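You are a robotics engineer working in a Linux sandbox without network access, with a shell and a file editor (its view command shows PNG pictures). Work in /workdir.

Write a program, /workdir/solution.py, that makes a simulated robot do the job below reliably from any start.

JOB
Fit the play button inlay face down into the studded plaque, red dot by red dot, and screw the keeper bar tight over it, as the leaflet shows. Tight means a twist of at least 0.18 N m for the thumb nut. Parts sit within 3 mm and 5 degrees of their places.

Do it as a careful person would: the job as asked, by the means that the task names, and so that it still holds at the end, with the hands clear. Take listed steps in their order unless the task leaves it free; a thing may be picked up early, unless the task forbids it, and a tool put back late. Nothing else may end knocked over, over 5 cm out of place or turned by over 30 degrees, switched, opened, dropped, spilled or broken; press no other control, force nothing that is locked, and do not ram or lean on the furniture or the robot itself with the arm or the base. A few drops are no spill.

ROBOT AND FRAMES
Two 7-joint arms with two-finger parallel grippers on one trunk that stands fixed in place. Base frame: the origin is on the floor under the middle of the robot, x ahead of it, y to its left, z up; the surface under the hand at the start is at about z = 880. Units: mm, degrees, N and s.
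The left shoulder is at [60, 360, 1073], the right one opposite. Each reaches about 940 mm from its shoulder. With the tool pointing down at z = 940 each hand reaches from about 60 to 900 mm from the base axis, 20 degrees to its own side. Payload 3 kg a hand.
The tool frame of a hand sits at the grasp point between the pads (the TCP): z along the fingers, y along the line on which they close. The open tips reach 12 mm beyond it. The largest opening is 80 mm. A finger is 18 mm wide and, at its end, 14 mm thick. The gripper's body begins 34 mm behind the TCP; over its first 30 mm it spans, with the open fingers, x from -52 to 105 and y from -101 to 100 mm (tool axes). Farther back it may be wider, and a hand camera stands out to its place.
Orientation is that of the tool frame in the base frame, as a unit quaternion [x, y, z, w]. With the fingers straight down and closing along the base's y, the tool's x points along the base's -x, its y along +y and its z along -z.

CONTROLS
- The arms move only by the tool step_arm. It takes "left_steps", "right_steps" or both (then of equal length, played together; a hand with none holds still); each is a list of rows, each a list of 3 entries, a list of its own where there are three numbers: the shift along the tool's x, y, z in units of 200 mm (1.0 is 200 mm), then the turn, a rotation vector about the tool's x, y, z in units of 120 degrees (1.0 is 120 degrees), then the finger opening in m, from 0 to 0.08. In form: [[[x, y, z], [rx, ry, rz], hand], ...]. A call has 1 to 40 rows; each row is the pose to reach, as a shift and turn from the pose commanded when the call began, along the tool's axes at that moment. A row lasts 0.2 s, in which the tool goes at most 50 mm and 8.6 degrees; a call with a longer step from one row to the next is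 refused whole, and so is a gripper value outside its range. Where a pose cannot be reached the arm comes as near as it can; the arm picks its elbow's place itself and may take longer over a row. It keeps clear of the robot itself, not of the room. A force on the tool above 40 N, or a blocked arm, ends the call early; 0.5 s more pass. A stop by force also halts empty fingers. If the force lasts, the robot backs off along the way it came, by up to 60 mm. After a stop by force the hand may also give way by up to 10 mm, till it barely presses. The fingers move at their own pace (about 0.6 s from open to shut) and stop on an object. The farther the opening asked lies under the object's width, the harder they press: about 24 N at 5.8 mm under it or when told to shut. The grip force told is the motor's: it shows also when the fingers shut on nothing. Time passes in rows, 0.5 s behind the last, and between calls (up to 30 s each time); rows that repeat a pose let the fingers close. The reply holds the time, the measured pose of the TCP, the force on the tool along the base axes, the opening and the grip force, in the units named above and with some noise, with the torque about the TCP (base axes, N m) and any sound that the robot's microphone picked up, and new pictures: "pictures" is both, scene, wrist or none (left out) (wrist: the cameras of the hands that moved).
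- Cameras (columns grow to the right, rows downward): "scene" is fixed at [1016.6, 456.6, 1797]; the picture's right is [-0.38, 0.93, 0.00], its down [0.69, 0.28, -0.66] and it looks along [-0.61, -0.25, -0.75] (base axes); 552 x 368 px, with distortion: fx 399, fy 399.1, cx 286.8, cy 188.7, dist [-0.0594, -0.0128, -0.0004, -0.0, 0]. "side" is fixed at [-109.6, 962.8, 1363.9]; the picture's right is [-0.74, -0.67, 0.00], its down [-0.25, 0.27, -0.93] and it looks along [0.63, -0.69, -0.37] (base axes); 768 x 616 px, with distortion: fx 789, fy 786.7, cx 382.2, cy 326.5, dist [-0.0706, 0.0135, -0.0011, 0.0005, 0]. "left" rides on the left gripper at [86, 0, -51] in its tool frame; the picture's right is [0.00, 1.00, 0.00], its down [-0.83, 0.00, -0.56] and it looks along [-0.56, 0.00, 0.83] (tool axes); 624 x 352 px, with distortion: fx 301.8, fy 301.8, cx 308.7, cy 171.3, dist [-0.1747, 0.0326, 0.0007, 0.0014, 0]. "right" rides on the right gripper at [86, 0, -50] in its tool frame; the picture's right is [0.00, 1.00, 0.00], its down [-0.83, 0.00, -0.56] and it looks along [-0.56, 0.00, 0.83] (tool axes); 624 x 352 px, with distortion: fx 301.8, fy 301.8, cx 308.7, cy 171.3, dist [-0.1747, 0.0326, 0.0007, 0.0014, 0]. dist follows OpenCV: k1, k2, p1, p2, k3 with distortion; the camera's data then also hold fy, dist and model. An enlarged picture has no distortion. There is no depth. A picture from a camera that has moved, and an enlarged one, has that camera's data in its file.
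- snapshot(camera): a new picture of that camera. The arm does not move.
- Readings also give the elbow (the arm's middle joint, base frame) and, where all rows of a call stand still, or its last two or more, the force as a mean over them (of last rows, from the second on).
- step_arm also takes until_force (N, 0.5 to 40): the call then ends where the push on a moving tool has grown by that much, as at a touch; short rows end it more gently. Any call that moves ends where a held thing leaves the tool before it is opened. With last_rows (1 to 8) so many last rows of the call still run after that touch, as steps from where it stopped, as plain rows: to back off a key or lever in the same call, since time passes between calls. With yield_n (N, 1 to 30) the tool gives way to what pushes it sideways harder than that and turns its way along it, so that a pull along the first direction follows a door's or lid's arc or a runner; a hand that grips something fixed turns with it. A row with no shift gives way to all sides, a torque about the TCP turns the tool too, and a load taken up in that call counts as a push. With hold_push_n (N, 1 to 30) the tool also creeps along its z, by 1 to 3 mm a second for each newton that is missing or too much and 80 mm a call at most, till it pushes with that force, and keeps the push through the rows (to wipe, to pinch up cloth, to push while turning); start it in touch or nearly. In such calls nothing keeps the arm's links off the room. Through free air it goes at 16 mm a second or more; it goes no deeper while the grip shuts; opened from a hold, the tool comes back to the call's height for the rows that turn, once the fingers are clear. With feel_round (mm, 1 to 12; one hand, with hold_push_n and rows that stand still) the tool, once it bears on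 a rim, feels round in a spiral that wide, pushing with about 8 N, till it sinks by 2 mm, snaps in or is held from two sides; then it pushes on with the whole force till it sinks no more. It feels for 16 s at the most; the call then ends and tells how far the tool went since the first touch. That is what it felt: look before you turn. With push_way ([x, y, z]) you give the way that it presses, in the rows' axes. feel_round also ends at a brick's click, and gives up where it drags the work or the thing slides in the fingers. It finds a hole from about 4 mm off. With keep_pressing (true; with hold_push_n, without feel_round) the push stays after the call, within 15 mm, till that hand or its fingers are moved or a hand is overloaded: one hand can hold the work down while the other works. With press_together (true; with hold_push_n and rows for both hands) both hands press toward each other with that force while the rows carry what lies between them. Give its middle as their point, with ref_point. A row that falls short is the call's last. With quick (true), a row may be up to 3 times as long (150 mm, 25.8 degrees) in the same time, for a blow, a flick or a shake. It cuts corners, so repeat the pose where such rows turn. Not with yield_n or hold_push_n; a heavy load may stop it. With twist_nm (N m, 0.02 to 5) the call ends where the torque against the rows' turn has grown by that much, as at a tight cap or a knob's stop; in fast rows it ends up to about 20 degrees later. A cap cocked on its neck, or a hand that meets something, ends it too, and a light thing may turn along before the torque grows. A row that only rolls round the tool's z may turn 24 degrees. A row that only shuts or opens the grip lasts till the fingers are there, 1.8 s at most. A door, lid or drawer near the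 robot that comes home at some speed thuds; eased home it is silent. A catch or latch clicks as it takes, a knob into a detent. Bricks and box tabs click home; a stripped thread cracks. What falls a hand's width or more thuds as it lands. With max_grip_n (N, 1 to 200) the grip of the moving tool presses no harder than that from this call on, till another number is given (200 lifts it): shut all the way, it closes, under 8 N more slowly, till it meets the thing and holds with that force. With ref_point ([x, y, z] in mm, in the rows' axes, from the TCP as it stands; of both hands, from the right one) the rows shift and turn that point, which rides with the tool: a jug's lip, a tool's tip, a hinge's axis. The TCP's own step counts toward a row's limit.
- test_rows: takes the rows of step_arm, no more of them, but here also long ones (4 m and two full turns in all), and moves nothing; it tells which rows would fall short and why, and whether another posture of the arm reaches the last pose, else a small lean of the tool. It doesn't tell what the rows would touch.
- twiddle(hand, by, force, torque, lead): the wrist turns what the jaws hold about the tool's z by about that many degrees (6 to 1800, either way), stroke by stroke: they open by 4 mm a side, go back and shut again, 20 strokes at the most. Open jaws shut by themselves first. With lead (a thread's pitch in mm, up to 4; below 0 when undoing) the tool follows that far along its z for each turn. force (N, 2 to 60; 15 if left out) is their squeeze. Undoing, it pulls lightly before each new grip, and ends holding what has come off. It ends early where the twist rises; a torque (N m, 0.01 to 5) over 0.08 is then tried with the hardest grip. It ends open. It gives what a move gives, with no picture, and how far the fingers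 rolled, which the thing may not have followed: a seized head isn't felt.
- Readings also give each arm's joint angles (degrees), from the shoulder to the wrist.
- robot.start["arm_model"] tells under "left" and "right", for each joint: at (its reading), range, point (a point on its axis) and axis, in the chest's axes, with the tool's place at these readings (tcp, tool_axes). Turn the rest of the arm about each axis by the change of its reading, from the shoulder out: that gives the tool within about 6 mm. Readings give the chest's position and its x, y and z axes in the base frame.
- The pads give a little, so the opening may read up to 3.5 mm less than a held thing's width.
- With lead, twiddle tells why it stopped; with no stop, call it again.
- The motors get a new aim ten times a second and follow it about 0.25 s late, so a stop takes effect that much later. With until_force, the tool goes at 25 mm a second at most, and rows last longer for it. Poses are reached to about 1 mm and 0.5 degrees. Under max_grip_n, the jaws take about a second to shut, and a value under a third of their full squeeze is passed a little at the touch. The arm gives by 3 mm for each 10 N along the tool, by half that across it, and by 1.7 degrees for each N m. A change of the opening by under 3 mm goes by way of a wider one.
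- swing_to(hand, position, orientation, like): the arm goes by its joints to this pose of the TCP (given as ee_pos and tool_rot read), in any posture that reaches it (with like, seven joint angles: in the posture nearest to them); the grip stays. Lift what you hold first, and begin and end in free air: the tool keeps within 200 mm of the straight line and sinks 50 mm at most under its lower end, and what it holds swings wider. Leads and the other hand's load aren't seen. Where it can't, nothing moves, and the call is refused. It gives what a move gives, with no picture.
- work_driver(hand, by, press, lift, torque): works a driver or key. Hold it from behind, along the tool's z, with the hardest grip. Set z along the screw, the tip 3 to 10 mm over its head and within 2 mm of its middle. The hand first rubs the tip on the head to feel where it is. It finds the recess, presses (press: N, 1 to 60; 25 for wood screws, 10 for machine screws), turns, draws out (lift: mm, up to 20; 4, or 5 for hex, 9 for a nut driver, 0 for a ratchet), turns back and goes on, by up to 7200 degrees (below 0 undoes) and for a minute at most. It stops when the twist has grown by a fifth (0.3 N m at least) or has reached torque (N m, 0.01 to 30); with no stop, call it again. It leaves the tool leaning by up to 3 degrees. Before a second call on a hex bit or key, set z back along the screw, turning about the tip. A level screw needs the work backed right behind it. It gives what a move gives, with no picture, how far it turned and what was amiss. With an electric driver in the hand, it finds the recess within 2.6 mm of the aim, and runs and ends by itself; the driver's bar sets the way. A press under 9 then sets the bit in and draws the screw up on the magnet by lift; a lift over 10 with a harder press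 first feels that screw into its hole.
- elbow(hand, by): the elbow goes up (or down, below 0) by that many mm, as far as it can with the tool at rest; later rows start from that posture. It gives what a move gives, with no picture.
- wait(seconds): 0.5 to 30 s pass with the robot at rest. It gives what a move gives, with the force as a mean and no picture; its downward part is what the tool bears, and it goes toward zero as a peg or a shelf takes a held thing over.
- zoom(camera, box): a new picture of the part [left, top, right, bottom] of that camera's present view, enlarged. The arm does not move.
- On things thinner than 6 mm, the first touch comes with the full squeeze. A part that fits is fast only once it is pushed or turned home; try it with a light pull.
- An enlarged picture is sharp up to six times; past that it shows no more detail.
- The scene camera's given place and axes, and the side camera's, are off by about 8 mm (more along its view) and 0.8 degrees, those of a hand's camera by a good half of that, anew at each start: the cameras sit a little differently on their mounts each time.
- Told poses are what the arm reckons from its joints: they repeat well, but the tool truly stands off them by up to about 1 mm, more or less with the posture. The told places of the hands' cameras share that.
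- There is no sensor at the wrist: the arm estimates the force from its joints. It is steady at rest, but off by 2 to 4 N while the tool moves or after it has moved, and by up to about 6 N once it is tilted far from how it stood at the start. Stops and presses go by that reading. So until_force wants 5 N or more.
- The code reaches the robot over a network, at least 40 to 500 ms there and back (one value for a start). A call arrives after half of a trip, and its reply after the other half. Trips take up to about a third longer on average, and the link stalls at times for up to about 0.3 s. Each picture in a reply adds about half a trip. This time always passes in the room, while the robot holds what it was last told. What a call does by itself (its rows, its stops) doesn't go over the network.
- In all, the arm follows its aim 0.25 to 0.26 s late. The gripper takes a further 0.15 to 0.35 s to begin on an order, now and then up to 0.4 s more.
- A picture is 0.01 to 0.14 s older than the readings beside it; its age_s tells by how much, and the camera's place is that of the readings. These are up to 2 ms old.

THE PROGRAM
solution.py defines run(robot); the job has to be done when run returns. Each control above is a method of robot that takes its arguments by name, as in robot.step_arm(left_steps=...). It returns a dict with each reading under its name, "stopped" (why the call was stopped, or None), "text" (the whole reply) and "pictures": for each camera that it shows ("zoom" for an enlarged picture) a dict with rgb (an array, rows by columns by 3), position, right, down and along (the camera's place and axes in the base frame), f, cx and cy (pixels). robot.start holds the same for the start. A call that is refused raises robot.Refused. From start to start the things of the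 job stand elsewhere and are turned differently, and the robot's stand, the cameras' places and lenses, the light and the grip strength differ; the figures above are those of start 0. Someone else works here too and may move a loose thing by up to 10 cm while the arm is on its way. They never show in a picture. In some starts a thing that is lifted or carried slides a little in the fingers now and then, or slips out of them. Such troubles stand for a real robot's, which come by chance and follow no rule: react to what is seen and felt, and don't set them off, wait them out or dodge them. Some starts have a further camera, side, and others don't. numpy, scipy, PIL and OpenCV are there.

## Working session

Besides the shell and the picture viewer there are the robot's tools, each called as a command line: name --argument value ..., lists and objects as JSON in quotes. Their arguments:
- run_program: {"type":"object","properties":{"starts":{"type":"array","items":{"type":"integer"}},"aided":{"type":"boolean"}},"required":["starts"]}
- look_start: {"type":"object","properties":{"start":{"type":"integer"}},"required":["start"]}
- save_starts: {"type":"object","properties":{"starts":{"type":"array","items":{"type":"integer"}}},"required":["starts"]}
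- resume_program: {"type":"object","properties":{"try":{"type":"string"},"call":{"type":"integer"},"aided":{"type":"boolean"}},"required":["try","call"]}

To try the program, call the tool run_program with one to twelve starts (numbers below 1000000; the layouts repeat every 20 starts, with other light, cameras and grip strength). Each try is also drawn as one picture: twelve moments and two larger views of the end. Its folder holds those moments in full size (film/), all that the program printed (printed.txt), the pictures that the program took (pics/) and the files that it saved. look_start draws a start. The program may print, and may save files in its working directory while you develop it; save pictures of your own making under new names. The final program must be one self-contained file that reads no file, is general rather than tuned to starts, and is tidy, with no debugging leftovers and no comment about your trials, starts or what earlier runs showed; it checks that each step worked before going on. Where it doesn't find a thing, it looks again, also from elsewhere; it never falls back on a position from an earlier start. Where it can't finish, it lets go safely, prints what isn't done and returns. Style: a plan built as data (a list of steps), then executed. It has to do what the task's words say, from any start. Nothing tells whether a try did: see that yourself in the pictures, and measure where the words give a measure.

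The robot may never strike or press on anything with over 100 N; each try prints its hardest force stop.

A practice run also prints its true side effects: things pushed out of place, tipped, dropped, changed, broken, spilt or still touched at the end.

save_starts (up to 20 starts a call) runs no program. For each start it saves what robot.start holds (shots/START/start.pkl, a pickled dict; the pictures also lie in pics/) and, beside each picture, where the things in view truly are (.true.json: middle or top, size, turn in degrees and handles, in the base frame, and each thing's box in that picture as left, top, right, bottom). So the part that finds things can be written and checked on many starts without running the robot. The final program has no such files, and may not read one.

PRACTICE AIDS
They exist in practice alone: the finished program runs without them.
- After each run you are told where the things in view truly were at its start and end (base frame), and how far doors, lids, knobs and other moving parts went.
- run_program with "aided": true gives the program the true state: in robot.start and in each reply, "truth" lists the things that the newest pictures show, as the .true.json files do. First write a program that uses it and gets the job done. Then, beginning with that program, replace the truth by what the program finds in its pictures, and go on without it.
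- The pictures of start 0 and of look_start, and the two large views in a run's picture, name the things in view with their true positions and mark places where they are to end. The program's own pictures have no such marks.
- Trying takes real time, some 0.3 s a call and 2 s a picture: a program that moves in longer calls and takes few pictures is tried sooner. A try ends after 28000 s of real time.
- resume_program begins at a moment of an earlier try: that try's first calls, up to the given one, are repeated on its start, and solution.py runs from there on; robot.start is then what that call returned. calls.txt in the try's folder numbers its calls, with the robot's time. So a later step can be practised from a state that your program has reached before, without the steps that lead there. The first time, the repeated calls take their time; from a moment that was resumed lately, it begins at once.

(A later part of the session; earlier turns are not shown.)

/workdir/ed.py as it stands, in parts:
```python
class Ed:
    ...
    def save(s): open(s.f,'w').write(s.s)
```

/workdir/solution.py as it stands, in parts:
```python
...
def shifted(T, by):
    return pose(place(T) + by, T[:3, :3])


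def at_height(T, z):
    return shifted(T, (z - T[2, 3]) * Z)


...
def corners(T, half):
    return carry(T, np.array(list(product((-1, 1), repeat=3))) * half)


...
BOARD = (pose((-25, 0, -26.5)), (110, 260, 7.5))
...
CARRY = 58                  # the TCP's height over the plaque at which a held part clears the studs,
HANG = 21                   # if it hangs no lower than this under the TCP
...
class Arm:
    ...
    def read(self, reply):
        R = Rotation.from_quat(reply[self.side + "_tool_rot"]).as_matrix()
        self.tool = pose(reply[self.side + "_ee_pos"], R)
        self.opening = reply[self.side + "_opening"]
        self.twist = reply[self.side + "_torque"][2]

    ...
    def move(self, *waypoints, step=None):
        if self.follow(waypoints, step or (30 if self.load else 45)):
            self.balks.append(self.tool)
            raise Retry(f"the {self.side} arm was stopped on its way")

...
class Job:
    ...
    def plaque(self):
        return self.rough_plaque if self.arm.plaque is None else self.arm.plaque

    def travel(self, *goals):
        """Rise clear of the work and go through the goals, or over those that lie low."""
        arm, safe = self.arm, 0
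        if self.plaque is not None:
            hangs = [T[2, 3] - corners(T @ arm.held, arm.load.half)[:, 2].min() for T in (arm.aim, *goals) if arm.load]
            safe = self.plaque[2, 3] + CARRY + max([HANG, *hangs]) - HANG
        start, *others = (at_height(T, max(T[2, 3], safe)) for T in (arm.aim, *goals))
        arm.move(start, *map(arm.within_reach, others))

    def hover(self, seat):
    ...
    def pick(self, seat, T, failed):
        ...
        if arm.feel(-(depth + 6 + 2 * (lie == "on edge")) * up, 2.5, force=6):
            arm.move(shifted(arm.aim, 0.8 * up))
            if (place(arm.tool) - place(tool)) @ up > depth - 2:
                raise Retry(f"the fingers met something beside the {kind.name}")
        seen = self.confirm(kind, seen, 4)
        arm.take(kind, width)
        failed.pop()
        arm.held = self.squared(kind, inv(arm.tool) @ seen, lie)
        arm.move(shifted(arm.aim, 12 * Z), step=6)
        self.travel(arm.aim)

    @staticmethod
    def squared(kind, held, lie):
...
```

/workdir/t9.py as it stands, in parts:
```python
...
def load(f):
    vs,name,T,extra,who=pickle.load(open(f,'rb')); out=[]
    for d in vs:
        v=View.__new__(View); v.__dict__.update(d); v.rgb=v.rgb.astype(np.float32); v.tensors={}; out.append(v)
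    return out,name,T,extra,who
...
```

```bash
cd /workdir; sed -n 1020,1345p solution.py
```

```text
                self.slide(PLAQUE, carry(T, points[corner]), heading(T[:3, 0]), ways[corner], press=15)
                self.hover(POCKET)
                with suppress(Retry):
                    self.measure_plaque()

    def drag(self, kind, T):
        """Slide a part into the open. Gives the pose that it should come to lie in."""
        flat = pose(place(T), turn(Z, heading(T[:3, 0])))
        body = carry(flat, patch(kind.half[0] - 2, kind.half[1] - 2, -Z, step=5))
        grips = [carry(tool, finger_points(width + 20)) + 2 * Z for tool, width, _ in self.grips(kind, flat)]

        def cost(way):
            x, y, _ = carry(inv(self.plaque @ BOARD[0]), place(T) + way)
            brink = 200 * (x < 15 - BOARD[1][0] and way @ self.plaque[:3, 0] < 0)       # the bench ends there
            stray = max(abs(x) - BOARD[1][0] + 20, abs(y) - BOARD[1][1] + 20, 0)
            path = sum(self.clash(body + share * way, loose=False) for share in (0.25, 0.5, 0.75, 1))
            return path + min(self.clash(points + way) for points in grips) + brink + (stray + norm(way)) / 5

        way = min((length * turn(Z, yaw) @ X for length in (16, 26, 40) for yaw in range(0, 360, 15)), key=cost)
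        self.slide(kind, place(T), heading(T[:3, 0]), way)
        return shifted(flat, way)

    # ---- putting down

    def set_down(self):
        """Lay the held part flat on a free spot. Gives the pose that it should come to lie in."""
        arm, kind = self.arm, self.arm.load
        part = pose(R=down(0)) @ arm.held
        lie, now = self.lie(kind, part), arm.split(arm.tool)[1]
        pitch = 0 if lie == "on edge" else np.clip(-np.degrees(np.arctan(part[0, 2] / part[2, 2])), -20, 20)
        options = []
        for rest, yaw in product(RESTS[kind], (90, -90)):
            yaw += heading(self.plaque[:3, 0])
            T = pose(R=down(yaw, pitch)) @ arm.held
            foot = corners(T, kind.half)[:, 2].min()
            tool = pose(carry(self.plaque, rest) - place(T) * (1, 1, 0) - foot * Z, down(yaw, pitch))
            T = tool @ arm.held
            spot = pose(carry(self.plaque, rest) + 3 * Z, turn(Z, yaw))
            footprint = carry(spot, patch(kind.half[0] + 8, kind.half[1] + 8, step=8))
            cost = self.clash(footprint) + arm.strain(tool) + RESTS[kind].index(rest) + abs(wrap(yaw - now)) / 90
            options.append((cost, tool, T))
        _, tool, T = min(options, key=lambda option: option[0])
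        self.travel(tool)
        arm.move(shifted(tool, 12 * Z), step=12)
        arm.feel(-22 * Z, 2, force=6)
        width = arm.opening
        if lie == "on edge":
            way = -unit(T[:3, 2] * (1, 1, 0))
            arm.fingers(width + 32)
            arm.move(at_height(arm.aim, T[2, 3] + kind.half[1] - 4.5 + TIP))
            arm.move(shifted(arm.aim, 27 * way), step=4)
            T = shifted(T, 14 * way)
        else:
            arm.fingers(min(width + 14, 80))
        self.travel(arm.aim)
        return pose(place(T), turn(Z, heading(T[:3, 0])))

    def turn_over(self):
        """Pass a nut that is held upside down to the other hand, which takes it from its other face."""
        giver, taker = self.arm, self.other(self.arm)
        meet = place(self.plaque) * (1, 0, 1) + (-60, -80, 280)
        offer = pose(meet, turn(X, 90 * giver.sign) @ down(0))
        self.travel(pose(meet - 60 * giver.sign * Y, down(0)))
        giver.move(offer)
        self.measure_load()
        R = turn(X, 90 * taker.sign) @ down(90 * taker.sign)
        depth = TIP + NUT.clearance - NUT.half[2]
        nut = giver.tool @ giver.held
        self.arm = taker
        try:
            taker.grip = 46
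            ready = pose(place(nut) - R @ ((depth + 100) * Z), R)
            taker.move(at_height(ready, max(taker.aim[2, 3], ready[2, 3])), ready, ready @ pose(70 * Z))
            nut = self.confirm(NUT, nut, 8)
            tool = pose(place(nut) - R @ (depth * Z), R)
            taker.settle(tool @ pose(-20 * Z))
            if taker.feel(R @ (20 * Z), 3, force=6):
                raise Retry("the hands met while passing the nut")
            taker.take(NUT, 2 * NUT.half[1])
            taker.held = self.squared(NUT, inv(taker.tool) @ nut, "flat")
            giver.fingers(46)
        finally:
            spare, self.arm = (giver, taker) if taker.load else (taker, giver)
            spare.fingers(46)
            spare.move(spare.aim @ pose(-90 * Z))
            spare.move(spare.berth)
            self.arm.move(self.arm.within_reach(pose(meet - 60 * Z, down(self.arm.split(self.arm.aim)[1]))))
        self.travel(at_height(taker.aim, self.plaque[2, 3] + CARRY))

    def well_held(self, seat):
        """Whether the held part can go to its seat as it sits in the fingers."""
        arm, kind = self.arm, seat.kind
        tool = self.seat_tool(arm, seat, arm.held)
        x, _, z = place(arm.held)
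        return (norm(arm.split(tool)[0]) < 15 and arm.strain(tool) == 0
                and abs(x) < seat.leeway and z + kind.half[2] > TIP - 0.5)

    def insert(self, seat):
        """Bring the held part down on its seat and let go. False if it needs a new grip first."""
        arm, kind = self.arm, seat.kind
        for attempt in range(4):
            tool = self.seat_tool(arm, seat, arm.held)
            front = shifted(tool, -60 * self.plaque[:3, 0])     # the way in that passes over no stud
            route = [tool] if attempt else [front, tool]
            self.travel(*route)
            self.measure_load()
            if not self.well_held(seat):
                return False
            self.measure_plaque()
            tool = self.seat_tool(arm, seat, arm.held)
            arm.settle(shifted(tool, (seat.entry + 4) * Z))
            arm.feel(-(seat.entry + 8) * Z, 1.5, force=7)
            if attempt and arm.tool[2, 3] > tool[2, 3] + 3:
                arm.send([(0 * Z, 0 * Z)] * 3, arm.aim, hold_push_n=8, feel_round=3)
                arm.aim = arm.tool
                arm.feel(min(tool[2, 3] - 4 - arm.aim[2, 3], 0) * Z, 1.5, force=7)
            if arm.tool[2, 3] < tool[2, 3] + 3:
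                arm.release(2 * kind.half[1] + seat.play)
                self.travel(arm.aim)
                return True
            arm.move(shifted(arm.aim, 10 * Z), step=4)
        return False

    def install(self, seat):
        """Find a part for this seat, lay it right if need be, put it in and see that it sits."""
        kind, hint, failed = seat.kind, None, []
        for attempt in range(24):
            try:
                if attempt and hint is None and self.sits(seat):        # a part that slipped may fall into place
                    return
                T, hint = self.find(kind, hint), None
                failed = [F for F in failed if norm(place(F) - place(T)) < 40]
                if len(failed) >= 2:
                    failed.clear()
                    hint = self.drag(kind, T)
                    continue
                if kind is BAR and self.lie(kind, T) == "leaning":
                    failed.append(T)
                    self.stand_up(T)
                    hint = pose(place(T), turn(Z, heading(T[:3, 0])))
                    continue
                self.pick(seat, T, failed)
                self.measure_load()
                if kind is NUT and tilt(self.arm.tool @ self.arm.held) > 160:
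                    self.turn_over()
                    self.measure_load()
                if not (self.well_held(seat) and self.insert(seat)):
                    hint = self.set_down()
                    continue
                if self.sits(seat):
                    return
                hint = self.plaque @ seat.pose
                raise Retry(f"the {kind.name} does not sit right")
            except Retry as trouble:
                print(f"{trouble}; trying again")
                hint = self.let_go(hint)
        raise Stuck(f"the {kind.name} could not be put in place")

    def let_go(self, hint=None):
        """Free a cramped arm, put down whatever is held and raise the hand. Gives where to look for the part."""
        for arm in self.arms.values():
            if arm.cramped:
                with suppress(Retry):
                    arm.move(shifted(arm.aim, np.clip(1100 - arm.aim[2, 3], 0, 200) * Z), step=15)
                arm.unwind(arm.gate if arm is self.arm else arm.berth)
        arm = self.arm
        if arm.load:
            with suppress(Retry):
                hint = self.set_down()
        with suppress(Retry):
            if arm.grip == 0:
                arm.release(min(arm.opening + 5, 80))
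            self.travel(arm.aim)
            if self.perched is not None:
                hint = None
                self.reseat()
        return hint

    # ---- screwing

    def gap(self, seat):
        """How high a nut stands over its seat, seen from above with the hand that is to turn it."""
        top = self.plaque @ seat.pose
        poses = {arm: pose(place(top), down(heading(top[:3, 0]) + 90 * arm.sign)) for arm in self.arms.values()}
        self.use(min(poses, key=lambda arm: arm.strain(poses[arm]) + (arm is not self.arm)))
        self.arm.grip = 2 * NUT.half[1] + seat.play
        self.travel(poses[self.arm])
        self.measure_plaque()
        offset, _ = self.measure_seat(seat, self.seated[seat][2, 3] - seat.pose[2, 3])
        self.seated[seat] = shifted(seat.pose, offset)
        return offset[2]

    def straddle(self, seat):
        """Lower the open fingers round a nut on its stud, with the wrist wound back for a stroke."""
        arm = self.arm
        nut = carry(self.plaque, place(seat.pose) * (1, 1, 0) + self.seated[seat][2, 3] * Z)
        grip = pose(nut + (TIP + NUT.clearance - NUT.half[2]) * Z, down(arm.easy_yaw(nut) + STROKE / 2))
        self.travel(grip)
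        arm.settle(shifted(grip, 16 * Z))
        if arm.feel(-16 * Z, 4):
            raise Retry("the fingers met something beside the nut")

    def stroke(self, seat, degrees, **options):
        """Grip the nut, turn it clockwise and let go. Gives the turn, and the twist that the nut bore at the end.
        The arm's estimate of the twist shifts as it moves, so that is read at rest, as the drop on letting go."""
        arm, width = self.arm, 2 * NUT.half[1]
        before = arm.split(arm.aim)[1]
        try:
            arm.take(NUT, width, SQUEEZE)
            arm.roll(degrees, PITCH * degrees / 360, **options)
            turned, twist = before - arm.split(arm.aim)[1], arm.twist
        finally:
            arm.fingers(width + seat.play)
        return turned, twist - arm.twist

    def screw(self, seat, travel):
        """Screw a nut down by so many mm, or till it resists."""
        left = travel / PITCH * 360
        while left > 20:
            wanted = min(left, STROKE)
            turned, _ = self.stroke(seat, wanted, twist_nm=0.3)
            self.seated[seat] = shifted(self.seated[seat], -PITCH * turned / 360 * Z)
            self.arm.roll(-turned)
            left = left - wanted if turned > wanted - 1 else 0

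    def run_down(self, seat):
        """Run a nut down to just over the bar; tightened alone, it would tip the bar up."""
        for _ in range(5):
            try:
                gap = self.gap(seat)
                if gap < 1.2:
                    return
                self.straddle(seat)
                self.screw(seat, gap - 0.6)
            except Retry as trouble:
                print(f"{trouble}; trying again")
                self.let_go()
        raise Stuck("the nut does not run down its stud")

    def tighten(self, seat):
        """Screw a nut down on the bar, give it a slow last turn, and nudge it till it is felt to bear the
        full twist. The pads pass on the most at one phase of the nut's knurl, hence several nudges."""
        for attempt in range(6):
            try:
                gap = self.gap(seat)
                self.straddle(seat)
                if attempt or seat not in self.tight:
                    self.screw(seat, max(gap, 0) + 2)
                self.stroke(seat, 100, step=7)
                twists = (self.stroke(seat, 6.5)[1] for _ in range(10))
                twist = next((twist for twist in twists if twist >= TIGHT), None)
                if twist and self.gap(seat) < 2:
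                    print(f"the nut bears {twist:.2f} N m")
                    self.tight.add(seat)
                    return
            except Retry as trouble:
                print(f"{trouble}; trying again")
                self.let_go()
        raise Stuck("the nut does not come tight")

    def check_all(self):
        """Look over the finished work."""
        for seat in list(self.seated):
            for yaw in (45, -45, 90):
                point = place(self.plaque @ seat.pose)
                self.travel(self.vantage(self.arm, point, 170, 0, self.arm.easy_yaw(point) - self.arm.sign * yaw))
                try:
                    self.measure_plaque()
                    offset, error = self.measure_seat(seat, 0)
                except Retry:
                    continue
                if norm(offset) < 3 and error < 5:
                    print(f"the {seat.kind.name} sits {norm(offset):.1f} mm and {error:.1f} degrees from its place")
                    break
            else:
                raise Stuck(f"the {seat.kind.name} is not seen in its place")

    def withdraw(self):
        self.let_go()
        self.arm.grip = 80
        self.park()


PLAN = [
    ("find the plaque", Job.find_plaque),
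    ("measure it with the right camera", Job.calibrate, "right"),
    ("measure it with the left camera", Job.calibrate, "left"),
    ("fit the inlay into the pocket", Job.install, POCKET),
    ("lay the keeper bar over the studs", Job.install, STUDS),
    ("put a nut on the right stud", Job.install, RIGHT_STUD),
    ("run the right nut down", Job.run_down, RIGHT_STUD),
    ("put a nut on the left stud", Job.install, LEFT_STUD),
    ("tighten the left nut", Job.tighten, LEFT_STUD),
    ("tighten the right nut", Job.tighten, RIGHT_STUD),
    ("go over the left nut again", Job.tighten, LEFT_STUD),
    ("go over the right nut again", Job.tighten, RIGHT_STUD),
    ("check the work", Job.check_all),
]


def run(robot):
    job = Job(robot)
    for number, (name, action, *arguments) in enumerate(PLAN):
        try:
            action(job, *arguments)
        except (Retry, Stuck, robot.Refused) as trouble:
            print(f"Stopped: {trouble}. Not done:", "; ".join(step[0] for step in PLAN[number:]))
            break
        print("done:", name)
    try:
        job.withdraw()
    except (Retry, robot.Refused) as trouble:
        print(f"The hand could not be withdrawn: {trouble}")
```

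```bash
cd /workdir; python3 - <<'E'
from PIL import Image, ImageDraw
import json,glob
ns=[120,122,126,129,138,139,142,145,147,151,155,160,166,167,170,172,174,178,182,186,189,190,199,200]
W,H=260,220
im=Image.new('RGB',(W*6,H*4))
for i,n in enumerate(ns):
    f=glob.glob(f'runs/040_start304/pics/{n:03d}_*.png')[0]
    a=Image.open(f).convert('RGB'); a.thumbnail((W,H-12))
    im.paste(a,((i%6)*W,(i//6)*H+12))
    j=json.load(open(f[:-3]+'json'))
    ImageDraw.Draw(im).text(((i%6)*W,(i//6)*H),f"{n} {[round(v) for v in j['position']]}",fill='yellow')
im.save('/tmp/m304.png')
E
```

```text
(no output)
```

View /tmp/m304.png

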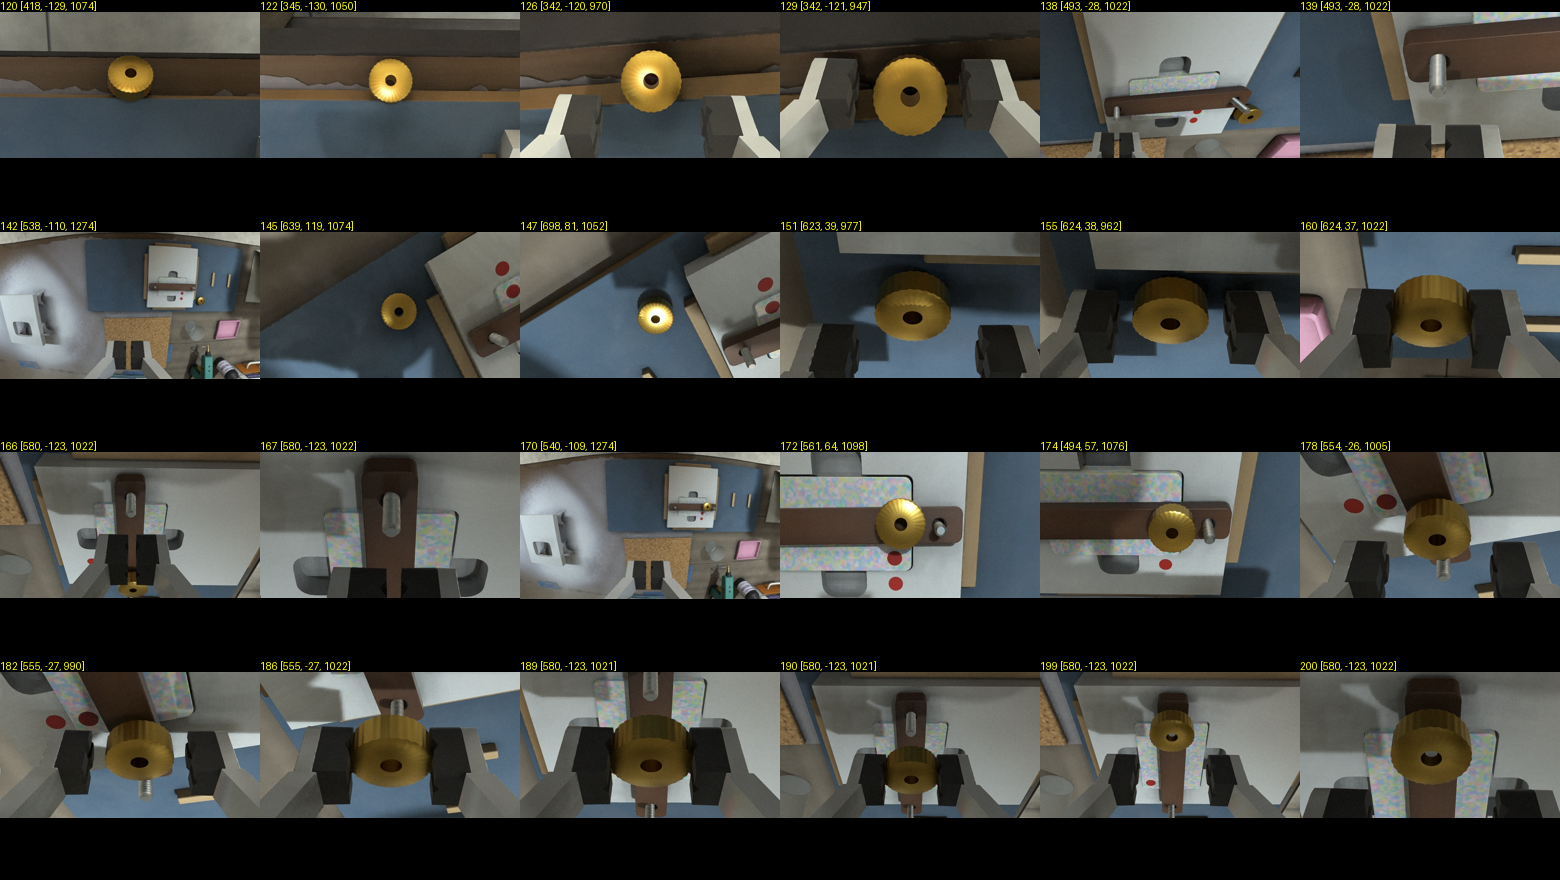

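```bash
cd /workdir; python3 - <<'E'
s=open('cand_040.py').read()
old='''    def travel(self, *goals):
        """Rise clear of the work and go through the goals, or over those that lie low."""
        arm, safe = self.arm, 0
        if self.plaque is not None:
            hangs = [T[2, 3] - corners(T @ arm.held, arm.load.half)[:, 2].min() for T in (arm.aim, *goals) if arm.load]
            safe = self.plaque[2, 3] + CARRY + max([HANG, *hangs]) - HANG
        start, *others = (at_height(T, max(T[2, 3], safe)) for T in (arm.aim, *goals))
        arm.move(start, *map(arm.within_reach, others))
'''
new='''    def raised(self, *tools):
        """These tool poses, the low ones raised till the hand and its load are clear of the work."""
        arm, safe = self.arm, 0
        if self.plaque is not None:
            hangs = [T[2, 3] - corners(T @ arm.held, arm.load.half)[:, 2].min() for T in tools if arm.load]
            safe = self.plaque[2, 3] + CARRY + max([HANG, *hangs]) - HANG
        return [at_height(T, max(T[2, 3], safe)) for T in tools]

    def travel(self, *goals):
        """Rise clear of the work and go through the goals, or over those that lie low."""
        start, *others = self.raised(self.arm.aim, *goals)
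        self.arm.move(start, *map(self.arm.within_reach, others))
'''
assert s.count(old)==1; s=s.replace(old,new)
old='''        arm.move(shifted(arm.aim, 12 * Z), step=6)
        self.travel(arm.aim)

'''
new='''        self.lift()

    def lift(self):
        """Raise the held part. From near the bench's front edge it goes up aslant, in over the board."""
        arm, (board, (half_x, _, half_z)) = self.arm, BOARD
        part = inv(self.plaque @ board) @ arm.aim @ arm.held
        rise = max(half_z + 5 - corners(part, arm.load.half)[:, 2].min(), 12)
        inward = np.clip(40 - half_x - part[0, 3], 0, 45) * self.plaque[:3, 0]
        arm.move(shifted(arm.aim, rise * Z), step=rise / 2)
        arm.move(*self.raised(shifted(arm.aim, inward)))

'''
assert s.count(old)==1; s=s.replace(old,new)
open('cand_041.py','w').write(s)
E
cp cand_041.py solution.py; diff cand_040.py cand_041.py; python3 -c "import solution"; python3 -m pyflakes solution.py 2>&1 | head; awk 'length>120' solution.py | wc -l
```

```text
644,645c644,645
<     def travel(self, *goals):
<         """Rise clear of the work and go through the goals, or over those that lie low."""
---
>     def raised(self, *tools):
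>         """These tool poses, the low ones raised till the hand and its load are clear of the work."""
648c648
<             hangs = [T[2, 3] - corners(T @ arm.held, arm.load.half)[:, 2].min() for T in (arm.aim, *goals) if arm.load]
---
>             hangs = [T[2, 3] - corners(T @ arm.held, arm.load.half)[:, 2].min() for T in tools if arm.load]
650,651c650,655
<         start, *others = (at_height(T, max(T[2, 3], safe)) for T in (arm.aim, *goals))
<         arm.move(start, *map(arm.within_reach, others))
---
>         return [at_height(T, max(T[2, 3], safe)) for T in tools]
> 
>     def travel(self, *goals):
>         """Rise clear of the work and go through the goals, or over those that lie low."""
>         start, *others = self.raised(self.arm.aim, *goals)
>         self.arm.move(start, *map(self.arm.within_reach, others))
964,965c968,977
<         arm.move(shifted(arm.aim, 12 * Z), step=6)
<         self.travel(arm.aim)
---
>         self.lift()
> 
>     def lift(self):
>         """Raise the held part. From near the bench's front edge it goes up aslant, in over the board."""
>         arm, (board, (half_x, _, half_z)) = self.arm, BOARD
>         part = inv(self.plaque @ board) @ arm.aim @ arm.held
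>         rise = max(half_z + 5 - corners(part, arm.load.half)[:, 2].min(), 12)
>         inward = np.clip(40 - half_x - part[0, 3], 0, 45) * self.plaque[:3, 0]
>         arm.move(shifted(arm.aim, rise * Z), step=rise / 2)
>         arm.move(*self.raised(shifted(arm.aim, inward)))
python3.13: No module named pyflakes
0
```

```bash
cd /workdir; ls shots | tr '\n' ' '; python3 - <<'E'
import json,glob,os
for s in sorted(int(d) for d in os.listdir('shots') if d.isdigit()):
    things={}
    for f in glob.glob(f'shots/{s}/pics/*.true.json'):
        j=json.load(open(f))
        L=j if isinstance(j,list) else j.get('things',j)
        for t in L:
            n=t.get('name')
            if n and any(k in n for k in('nut','bar','studded','inlay')):
                p=t.get('middle') or t.get('top') or t.get('position')
                things[(n,tuple(round(v) for v in p))]=1
    if s<40: print(s,[(n[-6:],p) for n,p in things])
E
```

```text
0 1 10 11 12 13 14 15 16 17 18 19 2 3 4 5 6 7 8 9 Traceback (most recent call last):
  File "<stdin>", line 11, in <module>
TypeError: 'NoneType' object is not iterable
```

```bash
cd /workdir; ls shots/4 shots/4/pics; head -c 700 shots/4/pics/000_scene.true.json
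```

```text
shots/4:
pics
start.pkl

shots/4/pics:
000_left.json
000_left.png
000_left.true.json
000_right.json
000_right.png
000_right.true.json
000_scene.json
000_scene.png
000_scene.true.json
000_side.json
000_side.png
000_side.true.json
{"time_s": 0.0, "things": [{"name": "play button inlay", "centre": [555.0, 195.0, 908.0], "size": [84.0, 54.0, 12.0], "yaw": -90.0, "tilt": 0, "foot_top_z": [902.0, 914.0], "box": [302, 183, 330, 204]}, {"name": "keeper bar", "centre": [639.0, -191.0, 899.0], "size": [140.0, 20.0, 9.0], "yaw": -117.0, "tilt": 0, "foot_top_z": [895.0, 904.0], "box": [235, 137, 242, 158]}, {"name": "thumb nut", "centre": [435.0, -130.0, 890.0], "size": [26.0, 25.0, 13.0], "yaw": -30.0, "tilt": 42, "foot_top_z": [874.0, 906.0], "box": [295, 141, 302, 147]}, {"name": "thumb nut", "centre": [625.0, 125.0, 901.0], "size": [26.0, 25.0, 13.0], "yaw": 58.0, "tilt": 0, "foot_top_z": [895.0, 908.0], "box": [280, 186, 2
```

```bash
cd /workdir; python3 - <<'E'
import json,glob,os
for s in range(20):
    things={}
    for f in glob.glob(f'shots/{s}/pics/*.true.json'):
        for t in json.load(open(f))['things']:
            n=t['name']
            if any(k in n for k in('thumb nut','keeper bar','inlay')):
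                things[(n[-5:],tuple(round(v) for v in t['centre']),t.get('tilt'))]=1
    print(s,list(things))
E
```

```text
0 [('inlay', (555, 195, 908), 0), ('r bar', (568, -96, 899), 0), ('b nut', (555, -236, 901), 0), ('b nut', (462, -227, 901), 0)]
1 [('inlay', (505, 195, 908), 0), ('r bar', (379, -141, 890), 90), ('b nut', (625, -231, 890), 39), ('b nut', (498, -167, 901), 0)]
2 [('inlay', (555, 145, 908), 0), ('r bar', (644, -226, 899), 0), ('b nut', (473, -238, 901), 0), ('b nut', (490, -326, 886), 0)]
3 [('inlay', (505, 95, 908), 0), ('r bar', (552, -216, 899), 0), ('b nut', (402, -274, 901), 0), ('b nut', (524, -354, 886), 0)]
4 [('inlay', (555, 195, 908), 0), ('r bar', (639, -191, 899), 0), ('b nut', (435, -130, 890), 42), ('b nut', (625, 125, 901), 0)]
5 [('inlay', (505, 195, 908), 0), ('r bar', (505, -115, 899), 0), ('b nut', (401, -170, 901), 0), ('b nut', (568, -239, 901), 0)]
6 [('inlay', (655, 195, 908), 0), ('r bar', (655, -115, 899), 0), ('b nut', (758, -257, 886), 0), ('b nut', (570, -180, 901), 0)]
7 [('inlay', (655, 145, 908), 0), ('r bar', (694, -184, 899), 0), ('b nut', (603, -333, 886), 0), ('b nut', (535, -273, 890), 40)]
8 [('inlay', (605, 145, 908), 0), ('r bar', (654, -258, 899), 0), ('b nut', (729, -242, 886), 0), ('b nut', (549, -333, 886), 0)]
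9 [('inlay', (505, 245, 908), 0), ('r bar', (505, -65, 899), 0), ('b nut', (496, -200, 892), 56), ('b nut', (428, 185, 901), 0)]
10 [('inlay', (455, 245, 908), 0), ('r bar', (354, -112, 899), 0), ('b nut', (580, 48, 887), 4), ('b nut', (468, -151, 901), 0)]
11 [('inlay', (505, 145, 908), 0), ('r bar', (384, -206, 891), 51), ('b nut', (486, -307, 886), 0), ('b nut', (556, -320, 886), 180)]
12 [('inlay', (605, 195, 908), 0), ('r bar', (668, -197, 899), 0), ('b nut', (708, -99, 901), 0), ('b nut', (485, -200, 890), 40)]
13 [('inlay', (505, 145, 908), 0), ('r bar', (505, -165, 899), 0), ('b nut', (416, -261, 901), 0), ('b nut', (571, -309, 886), 0)]
14 [('inlay', (655, 145, 908), 0), ('r bar', (607, -183, 899), 0), ('b nut', (694, -263, 901), 0), ('b nut', (569, -325, 886), 180)]
15 [('inlay', (605, 245, 908), 0), ('r bar', (553, -119, 899), 0), ('b nut', (595, 174, 901), 0), ('b nut', (660, -43, 901), 0)]
16 [('inlay', (605, 95, 908), 0), ('r bar', (637, -274, 899), 0), ('b nut', (503, -305, 901), 0), ('b nut', (624, -350, 890), 39)]
17 [('inlay', (555, 95, 908), 0), ('r bar', (595, -254, 899), 0), ('b nut', (511, -331, 901), 0), ('b nut', (475, -282, 901), 0)]
18 [('inlay', (555, 245, 908), 0), ('r bar', (643, -88, 899), 0), ('b nut', (461, -215, 886), 0), ('b nut', (454, -118, 901), 0)]
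19 [('inlay', (605, 145, 908), 0), ('r bar', (640, -227, 899), 0), ('b nut', (527, -211, 901), 0), ('b nut', (646, -317, 886), 0)]
```

run_program --starts '[304,301,11]' --aided true

```text
start 304: the program ran to its end; ended at 770 s after 381 calls; force stops 0; side effects: none; picture: runs/041_start304/film.png
truly, at the start (base frame, mm): play button inlay middle [555.0, 195.0, 908.0], turned -90.0 degrees; keeper bar middle [639.0, -191.0, 899.0], turned -116.0 degrees; thumb nut middle [435.0, -130.0, 890.0], turned -30.0 degrees; thumb nut middle [625.0, 125.0, 901.0], turned 59.0 degrees; play button leaflet middle [541.0, 552.0, 1013.0], turned -92.0 degrees; paint pyramid middle [626.0, -430.0, 903.0], turned -91.0 degrees; resin mould middle [740.0, 275.0, 888.0], turned -90.0 degrees; lid middle [900.0, 285.0, 1008.0], turned -80.0 degrees; painted plaque middle [689.0, -473.0, 936.0], turned -90.0 degrees; paint pyramid middle [748.0, -420.0, 903.0], turned -52.0 degrees; studded plaque middle [555.0, 20.0, 918.0], turned -90.0 degrees; mixing cup middle [725.0, 115.0, 908.0], turned -90.0 degrees; glue gun switch middle [893.0, 165.0, 1001.0], slid to 0.0 (shut 0.0, open 8.0); cork mat middle [800.0, -75.0, 882.0], turned -88.0 degrees; button kit board middle [555.0, 20.0, 892.0], turned -90.0 degrees; lid middle [735.0, 585.0, 936.0], turned -90.0 degrees
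truly, at the end (base frame, mm): play button inlay middle [580.0, 19.0, 910.0], turned -91.0 degrees; keeper bar middle [579.0, 20.0, 920.0], turned -91.0 degrees; thumb nut middle [581.0, 76.0, 931.0], turned -96.0 degrees; thumb nut middle [579.0, -38.0, 931.0], turned 52.0 degrees; play button leaflet middle [541.0, 552.0, 1013.0], turned -92.0 degrees; paint pyramid middle [626.0, -430.0, 903.0], turned -91.0 degrees; painted plaque middle [689.0, -473.0, 936.0], turned -90.0 degrees; paint pyramid middle [643.0, -535.0, 903.0], turned -79.0 degrees; paint pyramid middle [748.0, -420.0, 903.0], turned -52.0 degrees; lid middle [735.0, 585.0, 936.0], turned -90.0 degrees
truly, parts that move: glue gun switch slides from 0 (shut) to 8 (open) mm: 0 at the start, 0 to 0 on the way, 0 at the end; glue gun trigger slides from 0 (shut) to 10 (open) mm: -0 at the start, -0 to -0 on the way, -0 at the end
done: find the plaque
done: measure it with the right camera
done: measure it with the left camera
done: fit the inlay into the pocket
done: lay the keeper bar over the studs
done: put a nut on the right stud
done: run the right nut down
done: put a nut on the left stud
the nut bears 0.22 N m
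done: tighten the left nut
the nut bears 0.21 N m
done: tighten the right nut
the nut bears 0.28 N m
done: go over the left nut again
the nut bears 0.32 N m
done: go over the right nut again
the inlay sits 1.3 mm and 0.9 degrees from its place
the keeper bar sits 1.5 mm and 0.8 degrees from its place
the thumb nut sits 0.6 mm and 0.1 degrees from its place
the thumb nut sits 1.0 mm and 0.5 degrees from its place
done: check the work

start 301: the program ran to its end; ended at 721 s after 445 calls; force stops 0; side effects: none; picture: runs/041_start301/film.png
truly, at the start (base frame, mm): play button inlay middle [505.0, 195.0, 908.0], turned -90.0 degrees; keeper bar middle [379.0, -141.0, 890.0], turned 89.0 degrees; thumb nut middle [625.0, -231.0, 890.0], turned 174.0 degrees; thumb nut middle [498.0, -167.0, 901.0], turned -173.0 degrees; glue gun switch middle [843.0, 165.0, 1001.0], slid to 0.0 (shut 0.0, open 8.0); lid middle [850.0, 285.0, 1008.0], turned -80.0 degrees; mixing cup middle [675.0, 115.0, 908.0], turned -90.0 degrees; hot glue gun middle [824.0, 165.0, 949.0], turned 180.0 degrees; glue gun trigger middle [829.0, 165.0, 935.0], slid to -0.0 (shut 0.0, open 10.0); resin mould middle [690.0, 275.0, 888.0], turned -90.0 degrees; resin bottle middle [850.0, 285.0, 946.0], turned -80.0 degrees; studded plaque middle [505.0, 20.0, 918.0], turned -90.0 degrees; button kit board middle [505.0, 20.0, 892.0], turned -90.0 degrees; paint pyramid middle [576.0, -430.0, 903.0], turned -91.0 degrees; painted plaque middle [639.0, -473.0, 936.0], turned -90.0 degrees; curing start key middle [920.0, 405.0, 969.0], slid to -0.0 (shut 0.0, open 2.0)
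truly, at the end (base frame, mm): play button inlay middle [530.0, 20.0, 910.0], turned -91.0 degrees; keeper bar middle [529.0, 20.0, 920.0], turned 89.0 degrees; thumb nut middle [531.0, 77.0, 931.0], turned 115.0 degrees; thumb nut middle [529.0, -37.0, 931.0], turned -8.0 degrees; play button leaflet middle [529.0, 585.0, 1013.0], turned -86.0 degrees; painted plaque middle [639.0, -473.0, 936.0], turned -90.0 degrees; paint pyramid middle [576.0, -430.0, 903.0], turned -91.0 degrees; paint pyramid middle [593.0, -535.0, 903.0], turned -79.0 degrees; paint pyramid middle [698.0, -420.0, 903.0], turned -52.0 degrees; lid middle [685.0, 585.0, 936.0], turned -90.0 degrees; paint pyramid middle [717.0, -534.0, 903.0], turned -82.0 degrees; resin mould middle [690.0, 275.0, 888.0], turned -90.0 degrees; glitter jar middle [685.0, 585.0, 909.0], turned -90.0 degrees
truly, parts that move: glue gun switch slides from 0 (shut) to 8 (open) mm: 0 at the start, 0 to 0 on the way, 0 at the end; glue gun trigger slides from 0 (shut) to 10 (open) mm: -0 at the start, -0 to -0 on the way, -0 at the end; curing start key slides from 0 (shut) to 2 (open) mm: -0 at the start, -0 to -0 on the way, -0 at the end; curing drawer slides from 0 (shut) to 118 (open) mm: 0 at the start, 0 to 0 on the way, 0 at the end
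done: find the plaque
done: measure it with the right camera
done: measure it with the left camera
done: fit the inlay into the pocket
done: lay the keeper bar over the studs
done: put a nut on the right stud
done: run the right nut down
done: put a nut on the left stud
the nut bears 0.32 N m
done: tighten the left nut
the nut bears 0.38 N m
done: tighten the right nut
the nut bears 0.45 N m
done: go over the left nut again
the nut bears 0.35 N m
done: go over the right nut again
the inlay sits 0.4 mm and 0.4 degrees from its place
the keeper bar sits 1.4 mm and 0.9 degrees from its place
the thumb nut sits 0.2 mm and 0.2 degrees from its place
the thumb nut sits 0.6 mm and 0.3 degrees from its place
done: check the work

start 11: the program ran to its end; ended at 737 s after 441 calls; force stops 0; side effects: none; picture: runs/041_start11/film.png
truly, at the start (base frame, mm): play button inlay middle [505.0, 145.0, 908.0], turned -90.0 degrees; keeper bar middle [384.0, -206.0, 891.0], turned -89.0 degrees; thumb nut middle [486.0, -307.0, 886.0], turned -126.0 degrees; thumb nut middle [556.0, -320.0, 886.0], turned 108.0 degrees; mixing cup middle [675.0, 65.0, 908.0], turned -90.0 degrees; studded plaque middle [505.0, -30.0, 918.0], turned -90.0 degrees; button kit board middle [505.0, -30.0, 892.0], turned -90.0 degrees; glue gun switch middle [843.0, 115.0, 1001.0], slid to 0.0 (shut 0.0, open 8.0); hot glue gun middle [824.0, 115.0, 949.0], turned 180.0 degrees; glue gun trigger middle [829.0, 115.0, 935.0], slid to -0.0 (shut 0.0, open 10.0); cork mat middle [750.0, -125.0, 882.0], turned -88.0 degrees; paint pyramid middle [576.0, -480.0, 903.0], turned -91.0 degrees; painted plaque middle [639.0, -523.0, 936.0], turned -90.0 degrees; resin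 mould middle [690.0, 225.0, 888.0], turned -90.0 degrees; lid middle [850.0, 235.0, 1008.0], turned -80.0 degrees; paint pyramid middle [593.0, -585.0, 903.0], turned -79.0 degrees
truly, at the end (base frame, mm): play button inlay middle [529.0, -31.0, 910.0], turned -91.0 degrees; keeper bar middle [529.0, -31.0, 920.0], turned -91.0 degrees; thumb nut middle [531.0, 27.0, 931.0], turned -94.0 degrees; thumb nut middle [529.0, -87.0, 931.0], turned 161.0 degrees; play button leaflet middle [502.0, 470.0, 1013.0], turned -86.0 degrees; painted plaque middle [639.0, -523.0, 936.0], turned -90.0 degrees; paint pyramid middle [576.0, -480.0, 903.0], turned -91.0 degrees; lid middle [685.0, 535.0, 936.0], turned -90.0 degrees; paint pyramid middle [593.0, -585.0, 903.0], turned -79.0 degrees; paint pyramid middle [698.0, -470.0, 903.0], turned -52.0 degrees; glitter jar middle [685.0, 535.0, 909.0], turned -90.0 degrees
truly, parts that move: glue gun switch slides from 0 (shut) to 8 (open) mm: 0 at the start, 0 to 0 on the way, 0 at the end; glue gun trigger slides from 0 (shut) to 10 (open) mm: -0 at the start, -0 to -0 on the way, -0 at the end
done: find the plaque
done: measure it with the right camera
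done: measure it with the left camera
done: fit the inlay into the pocket
done: lay the keeper bar over the studs
done: put a nut on the right stud
done: run the right nut down
done: put a nut on the left stud
the nut bears 0.30 N m
done: tighten the left nut
the nut bears 0.29 N m
done: tighten the right nut
the nut bears 0.21 N m
done: go over the left nut again
the nut bears 0.42 N m
done: go over the right nut again
the inlay sits 0.8 mm and 0.7 degrees from its place
the keeper bar sits 1.4 mm and 0.6 degrees from its place
the thumb nut sits 0.4 mm and 0.1 degrees from its place
the thumb nut sits 0.4 mm and 0.4 degrees from its place
done: check the work
```

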